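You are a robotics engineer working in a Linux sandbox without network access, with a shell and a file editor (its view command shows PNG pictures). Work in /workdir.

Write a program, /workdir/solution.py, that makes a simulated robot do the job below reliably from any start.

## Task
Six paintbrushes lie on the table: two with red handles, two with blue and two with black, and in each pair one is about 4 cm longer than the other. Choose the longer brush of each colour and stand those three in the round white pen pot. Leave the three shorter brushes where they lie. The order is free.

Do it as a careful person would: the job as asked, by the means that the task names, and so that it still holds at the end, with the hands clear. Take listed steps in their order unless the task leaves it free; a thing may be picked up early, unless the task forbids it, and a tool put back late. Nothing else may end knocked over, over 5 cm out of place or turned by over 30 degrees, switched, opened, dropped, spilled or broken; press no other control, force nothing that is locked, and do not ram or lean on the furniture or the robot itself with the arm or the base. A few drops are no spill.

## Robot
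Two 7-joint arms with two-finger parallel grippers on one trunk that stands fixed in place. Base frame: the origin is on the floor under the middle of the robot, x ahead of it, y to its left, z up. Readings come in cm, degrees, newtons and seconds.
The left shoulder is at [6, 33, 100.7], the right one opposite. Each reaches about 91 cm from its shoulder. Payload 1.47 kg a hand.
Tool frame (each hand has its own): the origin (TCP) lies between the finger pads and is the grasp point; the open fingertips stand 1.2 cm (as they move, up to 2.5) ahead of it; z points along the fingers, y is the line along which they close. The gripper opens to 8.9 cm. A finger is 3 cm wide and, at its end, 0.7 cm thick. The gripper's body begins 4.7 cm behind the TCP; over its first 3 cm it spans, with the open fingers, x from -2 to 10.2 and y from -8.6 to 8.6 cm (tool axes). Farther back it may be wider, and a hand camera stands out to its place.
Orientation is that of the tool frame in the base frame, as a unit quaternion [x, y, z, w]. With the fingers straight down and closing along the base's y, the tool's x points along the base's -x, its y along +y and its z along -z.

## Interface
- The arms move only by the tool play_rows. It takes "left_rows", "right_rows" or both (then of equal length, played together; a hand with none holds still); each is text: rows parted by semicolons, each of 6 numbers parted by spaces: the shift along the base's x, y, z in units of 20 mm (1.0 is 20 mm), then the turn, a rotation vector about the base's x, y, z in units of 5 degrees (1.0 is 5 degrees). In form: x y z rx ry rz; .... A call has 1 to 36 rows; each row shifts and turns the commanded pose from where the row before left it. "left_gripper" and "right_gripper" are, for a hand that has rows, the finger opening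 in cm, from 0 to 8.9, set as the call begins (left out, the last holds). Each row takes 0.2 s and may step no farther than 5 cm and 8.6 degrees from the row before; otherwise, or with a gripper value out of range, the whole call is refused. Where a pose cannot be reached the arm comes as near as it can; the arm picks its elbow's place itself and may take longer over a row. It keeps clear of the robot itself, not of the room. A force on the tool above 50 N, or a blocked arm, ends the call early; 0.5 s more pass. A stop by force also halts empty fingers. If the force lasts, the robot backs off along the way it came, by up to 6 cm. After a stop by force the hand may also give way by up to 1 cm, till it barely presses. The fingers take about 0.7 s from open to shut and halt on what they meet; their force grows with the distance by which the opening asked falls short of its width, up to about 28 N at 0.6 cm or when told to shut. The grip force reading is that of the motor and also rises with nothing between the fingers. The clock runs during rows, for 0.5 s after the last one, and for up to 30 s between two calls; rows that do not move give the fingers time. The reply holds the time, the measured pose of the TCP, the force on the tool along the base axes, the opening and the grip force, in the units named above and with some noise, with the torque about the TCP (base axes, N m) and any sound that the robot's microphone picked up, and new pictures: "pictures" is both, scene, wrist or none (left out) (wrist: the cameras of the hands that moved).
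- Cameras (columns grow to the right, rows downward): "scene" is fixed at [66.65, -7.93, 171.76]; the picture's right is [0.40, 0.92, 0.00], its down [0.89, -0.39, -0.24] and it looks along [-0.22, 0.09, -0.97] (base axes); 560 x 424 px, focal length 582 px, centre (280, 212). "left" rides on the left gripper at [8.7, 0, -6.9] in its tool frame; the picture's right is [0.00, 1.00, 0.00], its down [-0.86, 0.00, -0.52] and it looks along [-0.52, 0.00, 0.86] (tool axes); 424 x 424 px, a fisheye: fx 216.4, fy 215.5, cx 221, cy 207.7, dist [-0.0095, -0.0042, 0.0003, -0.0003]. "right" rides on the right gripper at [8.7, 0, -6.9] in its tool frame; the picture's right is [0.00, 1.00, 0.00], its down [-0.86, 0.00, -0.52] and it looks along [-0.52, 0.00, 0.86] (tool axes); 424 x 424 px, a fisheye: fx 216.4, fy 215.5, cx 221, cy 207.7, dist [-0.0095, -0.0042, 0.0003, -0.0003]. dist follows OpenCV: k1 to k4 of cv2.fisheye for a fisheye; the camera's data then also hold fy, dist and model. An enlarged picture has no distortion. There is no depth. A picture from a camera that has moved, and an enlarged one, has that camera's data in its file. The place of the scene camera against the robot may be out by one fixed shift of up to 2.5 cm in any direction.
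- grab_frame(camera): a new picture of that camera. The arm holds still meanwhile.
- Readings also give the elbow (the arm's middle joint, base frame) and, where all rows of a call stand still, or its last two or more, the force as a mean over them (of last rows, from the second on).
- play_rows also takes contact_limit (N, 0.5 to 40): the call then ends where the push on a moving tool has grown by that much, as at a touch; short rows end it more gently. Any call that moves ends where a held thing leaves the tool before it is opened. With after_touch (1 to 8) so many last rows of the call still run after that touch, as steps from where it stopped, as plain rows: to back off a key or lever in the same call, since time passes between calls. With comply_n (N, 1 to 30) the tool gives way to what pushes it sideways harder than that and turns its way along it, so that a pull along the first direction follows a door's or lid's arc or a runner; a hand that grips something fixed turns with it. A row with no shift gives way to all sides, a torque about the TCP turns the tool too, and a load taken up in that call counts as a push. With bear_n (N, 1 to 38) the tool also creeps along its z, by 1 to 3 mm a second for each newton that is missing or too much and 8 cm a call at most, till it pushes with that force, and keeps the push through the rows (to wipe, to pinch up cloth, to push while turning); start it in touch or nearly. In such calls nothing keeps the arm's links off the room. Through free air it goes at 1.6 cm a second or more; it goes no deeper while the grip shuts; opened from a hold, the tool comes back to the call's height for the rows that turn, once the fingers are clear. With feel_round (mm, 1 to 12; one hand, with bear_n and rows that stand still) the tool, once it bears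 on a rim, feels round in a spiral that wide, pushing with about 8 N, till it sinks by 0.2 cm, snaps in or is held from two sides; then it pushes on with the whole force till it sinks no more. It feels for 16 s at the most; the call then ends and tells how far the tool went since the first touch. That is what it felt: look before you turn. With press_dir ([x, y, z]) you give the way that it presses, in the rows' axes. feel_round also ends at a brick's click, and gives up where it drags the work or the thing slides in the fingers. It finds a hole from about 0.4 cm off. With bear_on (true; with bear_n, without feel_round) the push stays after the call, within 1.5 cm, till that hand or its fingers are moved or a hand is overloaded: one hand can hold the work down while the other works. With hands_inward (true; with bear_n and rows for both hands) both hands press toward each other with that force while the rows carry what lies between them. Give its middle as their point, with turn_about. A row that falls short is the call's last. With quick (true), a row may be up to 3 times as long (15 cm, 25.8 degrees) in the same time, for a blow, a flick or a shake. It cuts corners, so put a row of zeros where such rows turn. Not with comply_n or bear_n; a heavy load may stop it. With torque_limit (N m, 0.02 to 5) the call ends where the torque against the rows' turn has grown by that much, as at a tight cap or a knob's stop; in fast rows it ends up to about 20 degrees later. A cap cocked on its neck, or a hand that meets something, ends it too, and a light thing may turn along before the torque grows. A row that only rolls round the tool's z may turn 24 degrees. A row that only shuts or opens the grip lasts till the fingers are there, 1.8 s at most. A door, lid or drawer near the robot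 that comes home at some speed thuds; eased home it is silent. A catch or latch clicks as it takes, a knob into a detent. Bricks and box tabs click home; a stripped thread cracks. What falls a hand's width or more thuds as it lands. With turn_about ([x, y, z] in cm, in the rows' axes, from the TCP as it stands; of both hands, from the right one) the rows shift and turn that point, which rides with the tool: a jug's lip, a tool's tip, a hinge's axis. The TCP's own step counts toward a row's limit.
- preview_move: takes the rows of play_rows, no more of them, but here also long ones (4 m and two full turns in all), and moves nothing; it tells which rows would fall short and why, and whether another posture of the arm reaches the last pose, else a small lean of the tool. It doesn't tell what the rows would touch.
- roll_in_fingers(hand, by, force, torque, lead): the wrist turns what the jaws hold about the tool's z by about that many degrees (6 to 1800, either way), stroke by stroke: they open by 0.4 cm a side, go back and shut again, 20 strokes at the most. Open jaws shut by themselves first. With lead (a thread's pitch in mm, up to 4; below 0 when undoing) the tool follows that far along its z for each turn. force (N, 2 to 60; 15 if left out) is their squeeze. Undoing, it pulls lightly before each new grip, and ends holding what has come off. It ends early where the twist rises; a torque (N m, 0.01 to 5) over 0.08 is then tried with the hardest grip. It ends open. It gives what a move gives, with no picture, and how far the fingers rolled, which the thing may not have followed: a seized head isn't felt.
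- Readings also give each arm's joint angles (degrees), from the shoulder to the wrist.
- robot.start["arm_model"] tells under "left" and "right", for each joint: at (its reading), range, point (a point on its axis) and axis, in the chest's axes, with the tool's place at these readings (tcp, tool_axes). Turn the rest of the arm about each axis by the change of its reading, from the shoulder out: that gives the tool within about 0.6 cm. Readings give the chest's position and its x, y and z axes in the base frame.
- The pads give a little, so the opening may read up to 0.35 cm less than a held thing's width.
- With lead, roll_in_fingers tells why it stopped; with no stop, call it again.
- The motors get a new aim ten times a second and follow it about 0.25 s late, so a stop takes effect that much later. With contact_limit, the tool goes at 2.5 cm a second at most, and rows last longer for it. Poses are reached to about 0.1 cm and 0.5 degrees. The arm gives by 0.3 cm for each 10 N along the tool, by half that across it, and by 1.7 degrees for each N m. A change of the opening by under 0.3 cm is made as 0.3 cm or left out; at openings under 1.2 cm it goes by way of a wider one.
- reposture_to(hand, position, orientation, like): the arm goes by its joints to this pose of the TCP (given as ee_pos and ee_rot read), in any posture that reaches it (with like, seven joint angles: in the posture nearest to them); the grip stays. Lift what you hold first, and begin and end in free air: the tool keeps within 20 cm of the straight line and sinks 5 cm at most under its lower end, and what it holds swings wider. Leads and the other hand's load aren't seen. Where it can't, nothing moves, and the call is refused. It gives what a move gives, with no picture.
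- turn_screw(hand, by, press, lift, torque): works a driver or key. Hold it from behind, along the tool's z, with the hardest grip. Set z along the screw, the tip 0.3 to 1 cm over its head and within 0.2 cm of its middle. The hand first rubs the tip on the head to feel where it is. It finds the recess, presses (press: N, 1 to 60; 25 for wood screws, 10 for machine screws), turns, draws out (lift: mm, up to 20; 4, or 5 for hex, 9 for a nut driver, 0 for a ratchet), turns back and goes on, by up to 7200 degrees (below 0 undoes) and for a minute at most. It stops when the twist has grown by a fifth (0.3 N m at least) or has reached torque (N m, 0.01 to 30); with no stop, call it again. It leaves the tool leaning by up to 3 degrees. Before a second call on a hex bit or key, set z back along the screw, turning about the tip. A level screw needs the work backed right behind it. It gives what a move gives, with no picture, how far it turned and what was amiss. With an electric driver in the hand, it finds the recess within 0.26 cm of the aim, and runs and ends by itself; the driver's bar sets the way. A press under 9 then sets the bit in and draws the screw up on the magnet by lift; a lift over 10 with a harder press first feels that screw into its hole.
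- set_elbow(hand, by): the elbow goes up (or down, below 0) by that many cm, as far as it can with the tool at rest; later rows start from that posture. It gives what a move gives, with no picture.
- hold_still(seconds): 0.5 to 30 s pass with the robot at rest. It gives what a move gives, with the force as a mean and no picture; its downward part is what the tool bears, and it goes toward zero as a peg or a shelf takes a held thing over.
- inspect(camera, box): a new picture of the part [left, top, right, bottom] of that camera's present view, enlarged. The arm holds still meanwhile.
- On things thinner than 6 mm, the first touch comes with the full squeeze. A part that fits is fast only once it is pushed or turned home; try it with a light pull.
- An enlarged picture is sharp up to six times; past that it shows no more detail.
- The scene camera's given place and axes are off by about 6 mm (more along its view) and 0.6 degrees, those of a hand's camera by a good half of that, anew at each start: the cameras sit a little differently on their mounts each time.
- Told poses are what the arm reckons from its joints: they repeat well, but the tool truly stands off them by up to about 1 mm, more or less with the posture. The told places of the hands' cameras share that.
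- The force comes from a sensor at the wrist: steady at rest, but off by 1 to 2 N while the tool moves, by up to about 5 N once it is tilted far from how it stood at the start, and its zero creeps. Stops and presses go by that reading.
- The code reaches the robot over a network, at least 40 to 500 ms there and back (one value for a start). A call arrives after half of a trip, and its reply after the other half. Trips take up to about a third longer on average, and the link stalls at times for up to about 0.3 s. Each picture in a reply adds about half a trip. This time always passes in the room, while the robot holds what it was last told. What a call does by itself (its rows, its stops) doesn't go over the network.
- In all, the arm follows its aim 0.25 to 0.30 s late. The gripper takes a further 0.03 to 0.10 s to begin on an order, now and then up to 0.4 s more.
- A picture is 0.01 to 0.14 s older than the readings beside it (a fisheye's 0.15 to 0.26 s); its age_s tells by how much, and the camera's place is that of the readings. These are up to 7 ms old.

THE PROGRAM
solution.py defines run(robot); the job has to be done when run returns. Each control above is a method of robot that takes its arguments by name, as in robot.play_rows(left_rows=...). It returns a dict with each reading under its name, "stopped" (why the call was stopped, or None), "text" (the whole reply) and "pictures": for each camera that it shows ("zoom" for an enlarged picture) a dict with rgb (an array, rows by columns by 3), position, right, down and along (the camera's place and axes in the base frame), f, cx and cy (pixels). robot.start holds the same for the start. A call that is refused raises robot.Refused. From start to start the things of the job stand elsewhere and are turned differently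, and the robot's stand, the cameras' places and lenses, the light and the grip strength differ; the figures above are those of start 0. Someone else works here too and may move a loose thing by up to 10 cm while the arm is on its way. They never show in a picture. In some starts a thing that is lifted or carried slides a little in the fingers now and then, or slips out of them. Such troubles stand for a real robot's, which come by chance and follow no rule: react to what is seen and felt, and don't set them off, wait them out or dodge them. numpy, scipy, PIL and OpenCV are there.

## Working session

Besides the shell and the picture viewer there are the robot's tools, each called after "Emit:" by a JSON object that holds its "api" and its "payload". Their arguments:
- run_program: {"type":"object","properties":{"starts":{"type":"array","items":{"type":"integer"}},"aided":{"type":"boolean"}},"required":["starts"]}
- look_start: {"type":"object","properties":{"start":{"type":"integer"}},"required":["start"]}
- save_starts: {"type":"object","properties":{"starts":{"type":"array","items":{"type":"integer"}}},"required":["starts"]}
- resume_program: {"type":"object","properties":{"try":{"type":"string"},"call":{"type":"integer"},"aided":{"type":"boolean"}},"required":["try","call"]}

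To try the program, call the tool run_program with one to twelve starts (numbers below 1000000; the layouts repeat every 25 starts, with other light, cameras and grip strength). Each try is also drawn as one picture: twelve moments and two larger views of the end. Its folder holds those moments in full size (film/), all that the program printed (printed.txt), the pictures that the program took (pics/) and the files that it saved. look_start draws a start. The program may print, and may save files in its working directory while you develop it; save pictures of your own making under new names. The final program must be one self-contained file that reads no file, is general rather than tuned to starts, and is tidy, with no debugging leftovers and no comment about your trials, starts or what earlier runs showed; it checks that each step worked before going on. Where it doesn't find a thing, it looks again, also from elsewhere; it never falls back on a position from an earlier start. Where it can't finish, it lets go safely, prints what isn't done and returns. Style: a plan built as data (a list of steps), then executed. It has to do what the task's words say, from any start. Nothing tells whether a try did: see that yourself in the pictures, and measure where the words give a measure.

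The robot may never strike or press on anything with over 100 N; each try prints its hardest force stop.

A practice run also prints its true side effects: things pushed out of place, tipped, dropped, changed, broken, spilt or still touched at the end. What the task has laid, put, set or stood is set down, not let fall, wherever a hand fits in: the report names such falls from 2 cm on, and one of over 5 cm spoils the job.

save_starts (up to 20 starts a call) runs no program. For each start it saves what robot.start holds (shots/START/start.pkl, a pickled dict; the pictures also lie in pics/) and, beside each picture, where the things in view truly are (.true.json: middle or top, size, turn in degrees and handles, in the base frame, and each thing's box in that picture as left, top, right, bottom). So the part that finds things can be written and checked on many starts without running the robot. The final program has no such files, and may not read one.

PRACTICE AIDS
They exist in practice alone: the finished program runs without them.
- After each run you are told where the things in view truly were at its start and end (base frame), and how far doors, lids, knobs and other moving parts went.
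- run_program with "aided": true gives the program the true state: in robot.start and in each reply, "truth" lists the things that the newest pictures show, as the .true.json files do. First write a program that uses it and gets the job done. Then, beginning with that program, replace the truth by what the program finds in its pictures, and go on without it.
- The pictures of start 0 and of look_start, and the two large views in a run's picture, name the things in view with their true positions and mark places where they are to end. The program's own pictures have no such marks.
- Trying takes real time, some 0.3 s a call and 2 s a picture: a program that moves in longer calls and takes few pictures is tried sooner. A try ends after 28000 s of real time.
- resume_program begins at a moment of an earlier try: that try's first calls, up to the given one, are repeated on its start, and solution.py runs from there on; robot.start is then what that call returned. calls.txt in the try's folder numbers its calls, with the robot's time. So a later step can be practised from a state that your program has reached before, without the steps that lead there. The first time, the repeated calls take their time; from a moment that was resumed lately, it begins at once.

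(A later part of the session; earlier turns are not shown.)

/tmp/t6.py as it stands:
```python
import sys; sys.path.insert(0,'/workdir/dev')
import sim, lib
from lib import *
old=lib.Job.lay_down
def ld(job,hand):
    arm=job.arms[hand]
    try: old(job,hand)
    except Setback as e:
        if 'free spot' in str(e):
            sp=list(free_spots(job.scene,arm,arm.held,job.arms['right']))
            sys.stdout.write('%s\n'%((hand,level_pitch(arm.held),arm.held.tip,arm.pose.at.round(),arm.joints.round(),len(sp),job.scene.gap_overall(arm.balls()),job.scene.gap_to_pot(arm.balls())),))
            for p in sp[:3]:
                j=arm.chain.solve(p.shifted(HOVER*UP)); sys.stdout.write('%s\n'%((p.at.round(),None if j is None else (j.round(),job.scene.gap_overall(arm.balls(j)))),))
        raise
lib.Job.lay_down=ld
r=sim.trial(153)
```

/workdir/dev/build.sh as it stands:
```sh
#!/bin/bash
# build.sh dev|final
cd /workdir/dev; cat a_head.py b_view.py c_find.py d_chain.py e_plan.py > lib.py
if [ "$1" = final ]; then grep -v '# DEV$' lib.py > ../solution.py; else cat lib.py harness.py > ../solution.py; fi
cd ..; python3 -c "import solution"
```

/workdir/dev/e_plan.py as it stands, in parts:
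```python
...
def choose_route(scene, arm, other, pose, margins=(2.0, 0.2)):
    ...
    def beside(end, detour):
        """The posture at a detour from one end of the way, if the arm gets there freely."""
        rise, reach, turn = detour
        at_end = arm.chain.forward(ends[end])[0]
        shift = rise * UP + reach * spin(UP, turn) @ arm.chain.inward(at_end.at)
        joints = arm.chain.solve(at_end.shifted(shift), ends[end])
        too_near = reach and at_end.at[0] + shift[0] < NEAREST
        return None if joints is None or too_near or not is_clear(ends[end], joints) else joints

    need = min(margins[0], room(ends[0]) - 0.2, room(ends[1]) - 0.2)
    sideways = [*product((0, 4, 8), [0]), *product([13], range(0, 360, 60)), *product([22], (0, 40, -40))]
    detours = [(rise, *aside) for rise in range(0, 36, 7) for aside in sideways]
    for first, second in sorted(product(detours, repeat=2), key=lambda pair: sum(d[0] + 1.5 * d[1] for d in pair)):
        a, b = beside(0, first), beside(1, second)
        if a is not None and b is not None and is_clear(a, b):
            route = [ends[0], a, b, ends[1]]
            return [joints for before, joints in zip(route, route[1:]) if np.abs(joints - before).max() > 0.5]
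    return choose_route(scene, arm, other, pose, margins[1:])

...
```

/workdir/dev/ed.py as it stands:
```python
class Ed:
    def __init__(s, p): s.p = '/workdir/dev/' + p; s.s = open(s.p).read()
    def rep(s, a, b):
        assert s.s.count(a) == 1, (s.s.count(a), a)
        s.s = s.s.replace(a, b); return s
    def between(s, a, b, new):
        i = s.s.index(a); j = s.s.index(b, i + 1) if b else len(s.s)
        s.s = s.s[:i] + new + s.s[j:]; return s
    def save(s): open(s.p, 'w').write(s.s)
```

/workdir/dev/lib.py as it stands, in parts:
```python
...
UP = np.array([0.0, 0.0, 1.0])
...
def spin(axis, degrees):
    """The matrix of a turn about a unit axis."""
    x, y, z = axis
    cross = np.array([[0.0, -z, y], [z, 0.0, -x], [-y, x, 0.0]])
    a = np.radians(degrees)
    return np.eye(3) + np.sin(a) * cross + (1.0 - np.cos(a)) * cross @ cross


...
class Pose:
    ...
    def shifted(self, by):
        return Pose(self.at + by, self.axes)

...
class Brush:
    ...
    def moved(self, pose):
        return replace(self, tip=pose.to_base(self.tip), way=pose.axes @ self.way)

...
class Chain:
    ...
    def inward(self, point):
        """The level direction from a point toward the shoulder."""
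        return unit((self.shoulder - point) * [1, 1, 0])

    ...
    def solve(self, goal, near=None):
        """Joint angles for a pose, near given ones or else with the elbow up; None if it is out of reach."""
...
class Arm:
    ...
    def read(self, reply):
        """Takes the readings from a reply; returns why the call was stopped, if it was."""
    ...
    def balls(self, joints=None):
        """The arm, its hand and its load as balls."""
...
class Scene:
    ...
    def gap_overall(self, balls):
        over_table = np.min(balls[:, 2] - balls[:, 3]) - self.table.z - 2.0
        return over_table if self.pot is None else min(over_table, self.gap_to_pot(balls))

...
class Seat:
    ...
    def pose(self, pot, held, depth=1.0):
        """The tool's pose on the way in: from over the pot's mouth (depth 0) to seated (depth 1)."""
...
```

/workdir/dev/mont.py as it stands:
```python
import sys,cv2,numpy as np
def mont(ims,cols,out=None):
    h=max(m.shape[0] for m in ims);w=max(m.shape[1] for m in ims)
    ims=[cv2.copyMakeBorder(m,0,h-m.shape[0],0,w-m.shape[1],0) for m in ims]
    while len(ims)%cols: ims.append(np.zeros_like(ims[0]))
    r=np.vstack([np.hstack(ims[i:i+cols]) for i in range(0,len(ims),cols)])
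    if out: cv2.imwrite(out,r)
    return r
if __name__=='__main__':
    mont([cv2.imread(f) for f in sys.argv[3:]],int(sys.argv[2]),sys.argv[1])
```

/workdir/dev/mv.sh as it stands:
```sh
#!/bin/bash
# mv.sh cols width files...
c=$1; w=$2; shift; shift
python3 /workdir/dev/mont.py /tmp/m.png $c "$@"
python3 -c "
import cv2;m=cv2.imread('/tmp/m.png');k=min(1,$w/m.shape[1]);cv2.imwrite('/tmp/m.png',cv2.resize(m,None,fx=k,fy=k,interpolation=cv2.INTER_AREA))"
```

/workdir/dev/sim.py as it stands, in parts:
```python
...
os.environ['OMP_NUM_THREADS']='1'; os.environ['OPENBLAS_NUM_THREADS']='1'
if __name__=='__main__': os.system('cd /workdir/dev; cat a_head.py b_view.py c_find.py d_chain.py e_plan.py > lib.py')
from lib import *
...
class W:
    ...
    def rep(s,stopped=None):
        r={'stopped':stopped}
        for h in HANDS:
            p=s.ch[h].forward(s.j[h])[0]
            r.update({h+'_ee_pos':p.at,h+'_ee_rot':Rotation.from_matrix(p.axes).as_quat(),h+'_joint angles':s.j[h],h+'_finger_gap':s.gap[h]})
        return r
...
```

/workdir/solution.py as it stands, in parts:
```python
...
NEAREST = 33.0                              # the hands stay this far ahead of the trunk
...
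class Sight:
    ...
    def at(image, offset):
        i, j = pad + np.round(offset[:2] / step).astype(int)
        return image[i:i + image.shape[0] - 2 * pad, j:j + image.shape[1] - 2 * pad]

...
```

```bash
cd /workdir/dev; python3 - <<'EOF'
s=open('/tmp/t6.py').read()
s=s.replace("            for p in sp[:3]:","""            sc=job.scene; sys.stdout.write('%s %s\\n'%(arm.held.moved(arm.pose),sc.standing))
            for rise,reach,turn in product((0,7,14,21),(8,13,22),(0,40,60,120,-60)):
                j=arm.chain.solve(arm.pose.shifted(rise*UP+reach*spin(UP,turn)@arm.chain.inward(arm.pose.at)),arm.joints)
                if j is not None: sys.stdout.write('%s:%.1f '%((rise,reach,turn),min(sc.gap_overall(arm.balls(q)) for q in np.linspace(arm.joints,j,30))))
            for p in sp[:0]:""")
open('/tmp/t7.py','w').write(s)
EOF
python3 /tmp/t7.py
```

```text
('right', np.float64(-16.000754761223433), array([5.66946983, 0.        , 1.04844931]), array([ 75., -35.,  85.]), array([-9., 61.,  3., 44., 15., 81., 41.]), 426, np.float64(1.1714066993821002), np.float64(1.1714066993821002))
Brush(colour='blue', tip=array([ 78.31874715, -39.21844845,  82.35377344]), way=array([ 6.07188612e-01, -7.94557714e-01,  1.67504351e-04]), length=22.5, tuft=2.9) {'black': Brush(colour='black', tip=array([ 75.53686068, -32.74823836,  95.075     ]), way=array([0.55999633, 0.00202724, 0.83      ]), length=22.5, tuft=2.9)}
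(0, 8, 0):-1.0 (0, 8, 40):-0.6 (0, 8, 60):-0.5 (0, 8, -60):-2.8 (0, 13, 0):-1.0 (0, 13, 40):-0.7 (0, 13, 60):-0.8 (0, 13, -60):-2.5 (0, 22, 0):-1.0 (0, 22, 40):-0.6 (0, 22, 60):-0.5 (0, 22, -60):-2.1 (7, 8, 0):-0.8 (7, 8, 40):-0.6 (7, 8, 60):-0.5 (7, 8, -60):-2.0 (7, 13, 0):-0.8 (7, 13, 40):-0.8 (7, 13, 60):-0.6 (7, 13, -60):-1.7 (7, 22, 0):-0.7 (7, 22, 40):-0.7 (7, 22, 60):-0.6 (7, 22, -60):-2.4 (14, 8, 0):-0.6 (14, 8, 40):-0.6 (14, 8, 60):-0.5 (14, 8, -60):-1.2 (14, 13, 0):-0.6 (14, 13, 40):-0.5 (14, 13, 60):-0.5 (14, 13, -60):-1.5 (14, 22, 0):-0.5 (14, 22, 40):-0.6 (14, 22, 60):-0.5 (14, 22, -60):-1.8 (21, 8, 0):-0.5 (21, 13, 0):-0.5 (21, 13, 40):-0.6 (21, 13, -60):-1.0 (21, 22, 0):-0.4 (21, 22, 40):-0.5 (21, 22, -60):-1.3 
```

```bash
cd /workdir/dev; cat > /tmp/e11.py <<'EOF'
from ed import Ed
e=Ed('e_plan.py')
e.rep("at_end.at[0] + shift[0] < NEAREST\n", "at_end.at[0] + shift[0] < nearest\n")
e.rep("    sideways = [*product", "    nearest = scene.table.area[0, 0] + 5.0 if arm.held is not None and len(margins) > 1 else NEAREST\n    sideways = [*product").save()
EOF
PYTHONPATH=. python3 /tmp/e11.py; python3 sim.py 200 220; ./build.sh final; cd ..; awk 'length>120' solution.py; grep -c -i -E "DEV$|truth|open\(" solution.py; cp solution.py dev/final_v1.py; md5sum solution.py
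```

```text
10 setback: the X brush has slipped out of the fingers [200, 203, 209, 211, 212, 214, 217]
20 done: the three longer brushes stand in the pot [200, 201, 202, 203, 204, 205, 206, 207]
2 stand: OFFTABLE [201, 215]
seat cost [1.5 2.4 2.5 2.5 2.5]
cpu [ 8. 14. 16.]
0
426bb38b5e032beaf07528944aaa0020  solution.py
```

Emit:
{"api": "run_program", "payload": {"starts": [15,16,17,18,19,20,21,22,23,24]}}

```text
start 15: the program ran to its end; ended at 280 s after 270 calls; force stops 0; side effects: none; picture: runs/023_start15/film.png
truly, at the start (base frame, cm): art brush middle [66.6, -6.8, 76.5], turned -173.0 degrees; pen pot middle [54.0, -29.2, 80.9], turned 71.0 degrees; art brush middle [69.2, 8.8, 76.5], turned 79.0 degrees; art brush middle [54.0, 10.0, 76.5], turned -90.0 degrees; blue paintbrush middle [53.0, 31.8, 76.3], turned 0.0 degrees; red paintbrush middle [60.0, 31.8, 76.4], turned 0.0 degrees
truly, at the end (base frame, cm): art brush middle [57.0, -28.5, 85.7], turned 3.0 degrees; pen pot middle [54.0, -29.2, 80.9], turned 71.0 degrees; art brush middle [56.9, -30.2, 85.7], turned -6.0 degrees; art brush middle [56.9, -29.3, 85.7], turned -2.0 degrees; blue paintbrush middle [53.0, 31.8, 76.3], turned 0.0 degrees; red paintbrush middle [60.0, 31.8, 76.4], turned 0.0 degrees
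truly, parts that move: spray button slides from 0 (shut) to 5 (open) mm: -0 at the start, -0 to -0 on the way, -0 at the end
calibrate
compare
red: 22.6 and 18.5 cm long
blue: 22.5 and 18.4 cm long
black: 22.8 and 18.5 cm long
fetch right red True
stand right red
review
fetch right black True
stand right black
review
fetch right blue True
stand right blue
review
withdraw
done: the three longer brushes stand in the pot

start 16: the program ran to its end; ended at 336 s after 283 calls; force stops 0; side effects: none; picture: runs/023_start16/film.png
truly, at the start (base frame, cm): art brush middle [53.6, 11.9, 76.5], turned 89.0 degrees; pen pot middle [73.7, -7.2, 80.9], turned -72.0 degrees; art brush middle [76.5, 15.6, 76.5], turned 89.0 degrees; art brush middle [59.0, 10.0, 76.5], turned -90.0 degrees; blue paintbrush middle [58.0, 31.8, 76.3], turned 0.0 degrees; red paintbrush middle [65.0, 31.8, 76.4], turned 0.0 degrees
truly, at the end (base frame, cm): art brush middle [76.7, -7.1, 85.8], turned 16.0 degrees; pen pot middle [73.7, -7.2, 80.9], turned -72.0 degrees; art brush middle [76.1, -5.5, 85.8], turned 23.0 degrees; art brush middle [76.5, -6.3, 85.7], turned 19.0 degrees; blue paintbrush middle [58.0, 31.8, 76.3], turned 0.0 degrees
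truly, parts that move: spray button slides from 0 (shut) to 5 (open) mm: -0 at the start, -0 to -0 on the way, -0 at the end
calibrate
compare
red: 22.5 and 18.5 cm long
blue: 22.5 and 18.4 cm long
black: 22.8 and 18.5 cm long
fetch right black True
stand right black
review
fetch left blue False
lay_down left
fetch right blue True
stand right blue
review
fetch right red True
stand right red
review
withdraw
done: the three longer brushes stand in the pot

start 17: the program ran to its end; ended at 355 s after 279 calls; force stops 0; side effects: none; picture: runs/023_start17/film.png
truly, at the start (base frame, cm): art brush middle [67.8, 6.0, 76.5], turned -174.0 degrees; pen pot middle [65.3, -8.3, 80.9], turned -15.0 degrees; art brush middle [72.2, 21.2, 76.5], turned 82.0 degrees; art brush middle [56.0, 10.8, 76.5], turned 173.0 degrees
truly, at the end (base frame, cm): art brush middle [68.1, -9.2, 85.7], turned -19.0 degrees; pen pot middle [65.3, -8.3, 80.9], turned -15.0 degrees; art brush middle [68.4, -8.3, 85.9], turned -19.0 degrees; art brush middle [67.7, -10.0, 85.7], turned -25.0 degrees; blue paintbrush middle [53.0, 31.8, 76.3], turned 0.0 degrees; red paintbrush middle [60.0, 31.8, 76.4], turned 0.0 degrees
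truly, parts that move: spray button slides from 0 (shut) to 5 (open) mm: -0 at the start, -0 to -0 on the way, -0 at the end
calibrate
compare
red: 22.5 and 18.4 cm long
blue: 22.5 and 18.4 cm long
black: 22.6 and 18.5 cm long
fetch right red True
stand right red
review
fetch right black True
stand right black
review
fetch left blue False
lay_down left
fetch right blue True
stand right blue
review
withdraw
done: the three longer brushes stand in the pot

start 18: the program ran to its end; ended at 381 s after 342 calls; force stops 0; side effects: none; picture: runs/023_start18/film.png
truly, at the start (base frame, cm): art brush middle [72.2, 18.0, 76.5], turned 93.0 degrees; pen pot middle [67.8, -4.6, 80.9], turned 120.0 degrees; art brush middle [61.0, 15.0, 76.5], turned -90.0 degrees; art brush middle [52.6, 15.1, 76.5], turned -78.0 degrees
truly, at the end (base frame, cm): art brush middle [70.0, -2.7, 85.8], turned 31.0 degrees; pen pot middle [67.8, -4.6, 80.9], turned 120.0 degrees; art brush middle [70.7, -4.1, 85.7], turned 21.0 degrees; art brush middle [70.5, -3.4, 85.7], turned 27.0 degrees; blue paintbrush middle [53.0, 36.8, 76.3], turned 0.0 degrees; red paintbrush middle [60.0, 36.8, 76.4], turned 0.0 degrees
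truly, parts that move: spray button slides from 0 (shut) to 5 (open) mm: -0 at the start, -0 to -0 on the way, -0 at the end
calibrate
compare
red: 22.6 and 18.6 cm long
blue: 22.7 and 18.5 cm long
black: 22.6 and 18.6 cm long
fetch right blue True
stand right blue
review
fetch right black True
setback: the black brush has moved
back_off
fetch right black True
setback: the black brush isn't where it was
back_off
search_brushes
fetch right black True
stand right black
review
fetch left red False
lay_down left
fetch right red True
stand right red
review
withdraw
done: the three longer brushes stand in the pot

start 19: the program ran to its end; ended at 428 s after 284 calls; force stops 0; side effects: none; picture: runs/023_start19/film.png
truly, at the start (base frame, cm): art brush middle [55.3, 15.0, 76.5], turned 85.0 degrees; pen pot middle [62.0, -7.7, 80.9], turned 84.0 degrees; art brush middle [70.2, 9.5, 76.5], turned 92.0 degrees; art brush middle [62.4, 10.3, 76.5], turned 92.0 degrees
truly, at the end (base frame, cm): art brush middle [64.2, -5.8, 85.7], turned 33.0 degrees; pen pot middle [62.0, -7.7, 80.9], turned 84.0 degrees; art brush middle [65.0, -7.4, 85.9], turned 26.0 degrees; art brush middle [64.8, -6.6, 85.7], turned 26.0 degrees; blue paintbrush middle [58.0, 36.8, 76.3], turned 0.0 degrees
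truly, parts that move: spray button slides from 0 (shut) to 5 (open) mm: -0 at the start, -0 to -0 on the way, -0 at the end
calibrate
compare
red: 22.5 and 18.6 cm long
blue: 22.5 and 18.5 cm long
black: 22.3 and 18.5 cm long
fetch right black True
stand right black
review
fetch left blue False
lay_down left
fetch right blue True
stand right blue
review
fetch right red True
stand right red
review
withdraw
done: the three longer brushes stand in the pot

start 20: the program ran to its end; ended at 452 s after 400 calls; force stops 0; side effects: none; picture: runs/023_start20/film.png
truly, at the start (base frame, cm): art brush middle [75.6, 13.4, 76.5], turned 100.0 degrees; pen pot middle [71.7, -24.3, 80.9], turned 116.0 degrees; art brush middle [71.0, 20.0, 76.5], turned -90.0 degrees; art brush middle [66.9, 16.0, 76.5], turned 88.0 degrees
truly, at the end (base frame, cm): art brush middle [74.7, -24.7, 85.8], turned 2.0 degrees; pen pot middle [71.7, -24.3, 80.9], turned 116.0 degrees; art brush middle [74.6, -23.8, 85.7], turned 8.0 degrees; art brush middle [74.4, -23.0, 85.7], turned 14.0 degrees
truly, parts that move: spray button slides from 0 (shut) to 5 (open) mm: -0 at the start, -0 to -0 on the way, -0 at the end
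calibrate
compare
red: 22.4 and 18.4 cm long
blue: 22.5 and 18.4 cm long
black: 22.4 and 18.7 cm long
fetch left blue False
setback: the blue brush has moved
back_off
fetch left blue False
setback: the blue brush isn't where it was
back_off
search_brushes
fetch left blue False
lay_down left
fetch right blue True
stand right blue
review
fetch left red False
lay_down left
fetch right red True
stand right red
review
fetch left black False
lay_down left
fetch right black True
stand right black
review
withdraw
done: the three longer brushes stand in the pot

start 21: the program ran to its end; ended at 440 s after 476 calls; force stops 0; side effects: none; picture: runs/023_start21/film.png
truly, at the start (base frame, cm): art brush middle [73.0, 15.0, 76.5], turned -90.0 degrees; pen pot middle [70.3, -17.2, 80.9], turned 11.0 degrees; art brush middle [68.2, 20.1, 76.5], turned 94.0 degrees; art brush middle [57.2, -3.5, 76.5], turned -78.0 degrees
truly, at the end (base frame, cm): art brush middle [73.2, -17.3, 85.7], turned 6.0 degrees; pen pot middle [70.3, -17.2, 80.9], turned 11.0 degrees; art brush middle [73.3, -18.1, 85.8], turned 2.0 degrees; art brush middle [73.2, -16.5, 85.7], turned 11.0 degrees; blue paintbrush middle [58.0, 36.8, 76.3], turned 0.0 degrees
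truly, parts that move: spray button slides from 0 (shut) to 5 (open) mm: -0 at the start, -0 to -0 on the way, -0 at the end
calibrate
compare
red: 22.6 and 18.5 cm long
blue: 22.7 and 18.5 cm long
black: 22.9 and 18.5 cm long
fetch right black True
stand right black
review
fetch left red False
lay_down left
fetch right red True
stand right red
review
fetch left blue False
lay_down left
setback: the blue brush has slipped out of the fingers
back_off
search_brushes
fetch right blue True
stand right blue
setback: the blue brush has slipped out of the fingers
back_off
search_brushes
fetch right blue True
stand right blue
setback: the blue brush has slipped out of the fingers
back_off
search_brushes
fetch right blue True
stand right blue
review
withdraw
done: the three longer brushes stand in the pot

start 22: the program ran to its end; ended at 293 s after 342 calls; force stops 0; side effects: none; picture: runs/023_start22/film.png
truly, at the start (base frame, cm): art brush middle [68.9, 7.9, 76.5], turned 45.0 degrees; pen pot middle [67.5, -10.7, 80.9], turned -71.0 degrees; art brush middle [57.2, -13.5, 76.5], turned -87.0 degrees; art brush middle [51.4, -4.0, 76.5], turned 88.0 degrees
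truly, at the end (base frame, cm): art brush middle [70.5, -10.8, 85.8], turned 9.0 degrees; pen pot middle [67.5, -10.7, 80.9], turned -71.0 degrees; art brush middle [70.4, -10.0, 85.7], turned 15.0 degrees; art brush middle [69.7, -8.4, 86.0], turned 33.0 degrees; blue paintbrush middle [53.0, 31.8, 76.3], turned 0.0 degrees; red paintbrush middle [60.0, 31.8, 76.4], turned 0.0 degrees
truly, parts that move: spray button slides from 0 (shut) to 5 (open) mm: -0 at the start, -0 to -0 on the way, -0 at the end
calibrate
compare
red: 22.5 and 18.4 cm long
blue: 23.0 and 18.3 cm long
black: 22.8 and 18.4 cm long
fetch right blue True
setback: the blue brush has moved
back_off
fetch right blue True
setback: the blue brush isn't where it was
back_off
search_brushes
fetch right blue True
stand right blue
review
fetch right black True
stand right black
review
fetch right red True
stand right red
review
withdraw
done: the three longer brushes stand in the pot

start 23: the program ran to its end; ended at 471 s after 351 calls; force stops 0; side effects: none; picture: runs/023_start23/film.png
truly, at the start (base frame, cm): art brush middle [72.5, 9.7, 76.5], turned 107.0 degrees; pen pot middle [75.1, -30.1, 80.9], turned -14.0 degrees; art brush middle [66.0, 15.0, 76.5], turned -90.0 degrees; art brush middle [60.7, -0.8, 76.5], turned -93.0 degrees
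truly, at the end (base frame, cm): art brush middle [78.0, -29.3, 85.7], turned 6.0 degrees; pen pot middle [75.1, -30.1, 80.9], turned -14.0 degrees; art brush middle [78.0, -30.9, 85.7], turned -1.0 degrees; art brush middle [78.0, -30.1, 85.7], turned 2.0 degrees; blue paintbrush middle [58.0, 36.8, 76.3], turned 0.0 degrees
truly, parts that move: spray button slides from 0 (shut) to 5 (open) mm: -0 at the start, -0 to -0 on the way, -0 at the end
calibrate
compare
red: 23.1 and 18.7 cm long
blue: 22.7 and 18.5 cm long
black: 22.7 and 18.7 cm long
fetch right black True
stand right black
review
fetch right blue True
setback: the blue brush has slipped out of the fingers
back_off
search_brushes
fetch right blue True
stand right blue
review
fetch left red False
lay_down left
fetch right red True
stand right red
review
withdraw
done: the three longer brushes stand in the pot

start 24: the program ran to its end; ended at 328 s after 305 calls; force stops 0; side effects: none; picture: runs/023_start24/film.png
truly, at the start (base frame, cm): art brush middle [74.1, 5.6, 76.5], turned 88.0 degrees; pen pot middle [71.6, -20.3, 80.9], turned 41.0 degrees; art brush middle [63.2, 11.6, 76.5], turned -66.0 degrees; art brush middle [53.9, 11.3, 76.5], turned -79.0 degrees
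truly, at the end (base frame, cm): art brush middle [74.5, -20.6, 85.8], turned 6.0 degrees; pen pot middle [71.6, -20.3, 80.9], turned 41.0 degrees; art brush middle [74.5, -19.8, 85.7], turned 10.0 degrees; art brush middle [74.3, -19.1, 85.8], turned 16.0 degrees; blue paintbrush middle [58.0, 36.8, 76.3], turned 0.0 degrees
truly, parts that move: spray button slides from 0 (shut) to 5 (open) mm: -0 at the start, -0 to -0 on the way, -0 at the end
calibrate
compare
red: 22.3 and 18.3 cm long
blue: 22.6 and 18.2 cm long
black: 22.0 and 18.3 cm long
fetch right blue True
stand right blue
review
fetch right black True
stand right black
review
fetch left red False
lay_down left
fetch right red True
stand right red
review
withdraw
done: the three longer brushes stand in the pot
```

```bash
cd /workdir; f=""; for s in 15 16 17 18 19 20 21 22 23 24; do f="$f $(ls runs/023_start$s/pics/*zoom.png | tail -1)"; done; dev/mv.sh 5 1500 $f; md5sum solution.py
```

```text
426bb38b5e032beaf07528944aaa0020  solution.py
```

View /tmp/m.png

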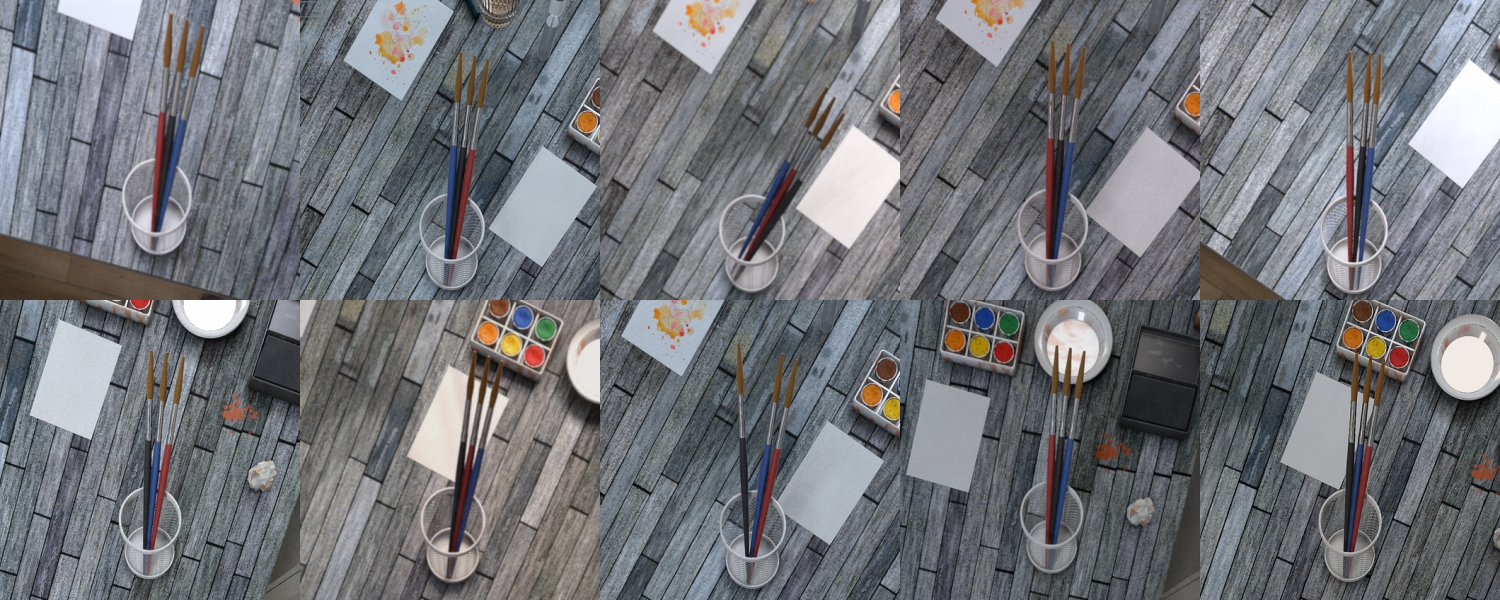

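View /workdir/runs/023_start21/film.png

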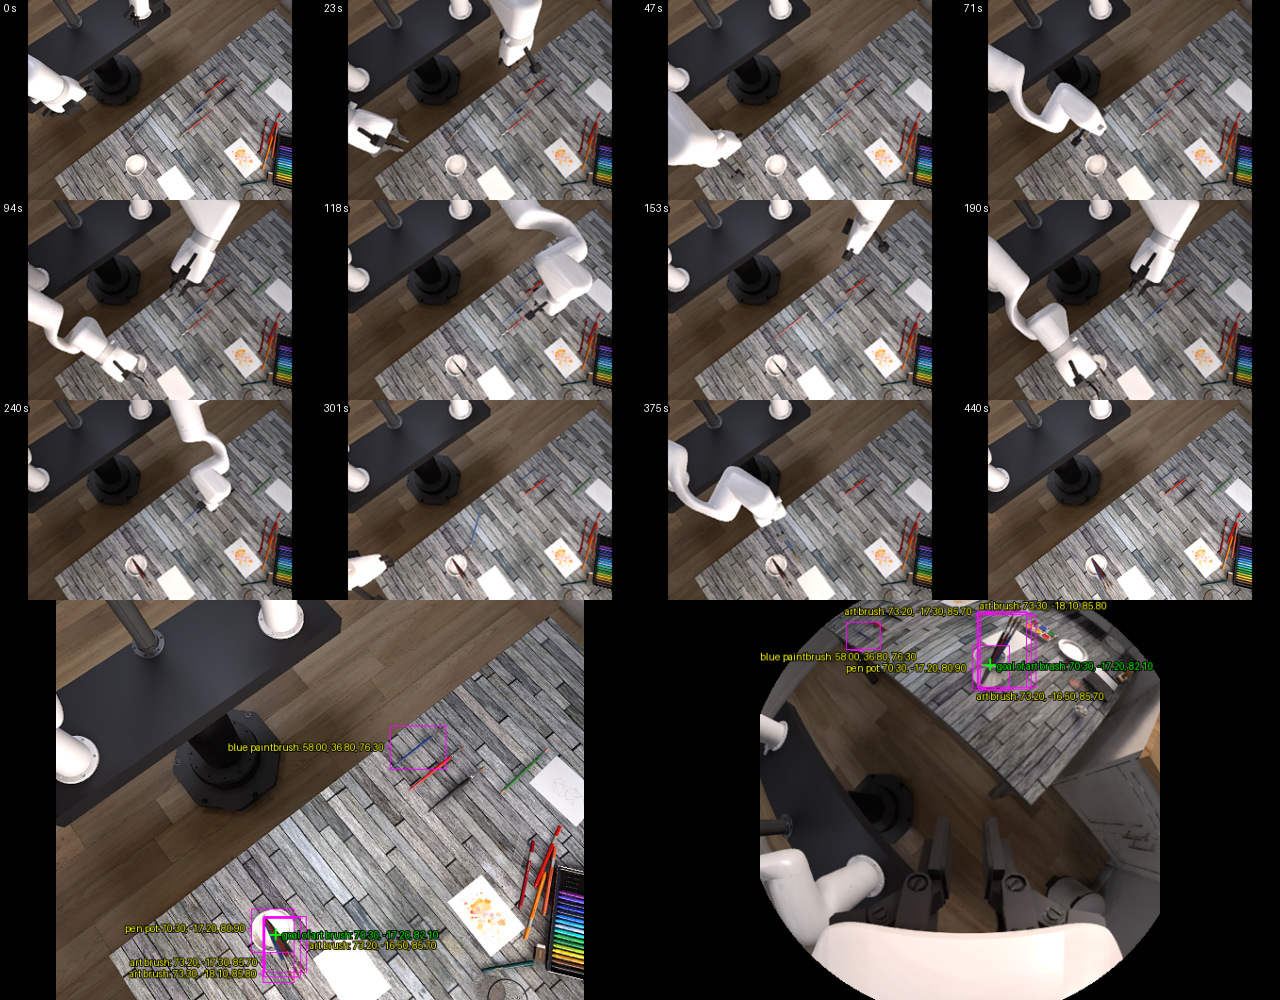

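```bash
cd /workdir && md5sum solution.py dev/final_v1.py && python3 -c "import ast;ast.parse(open('solution.py').read());print('ok')"
```

```text
426bb38b5e032beaf07528944aaa0020  solution.py
426bb38b5e032beaf07528944aaa0020  dev/final_v1.py
ok
```

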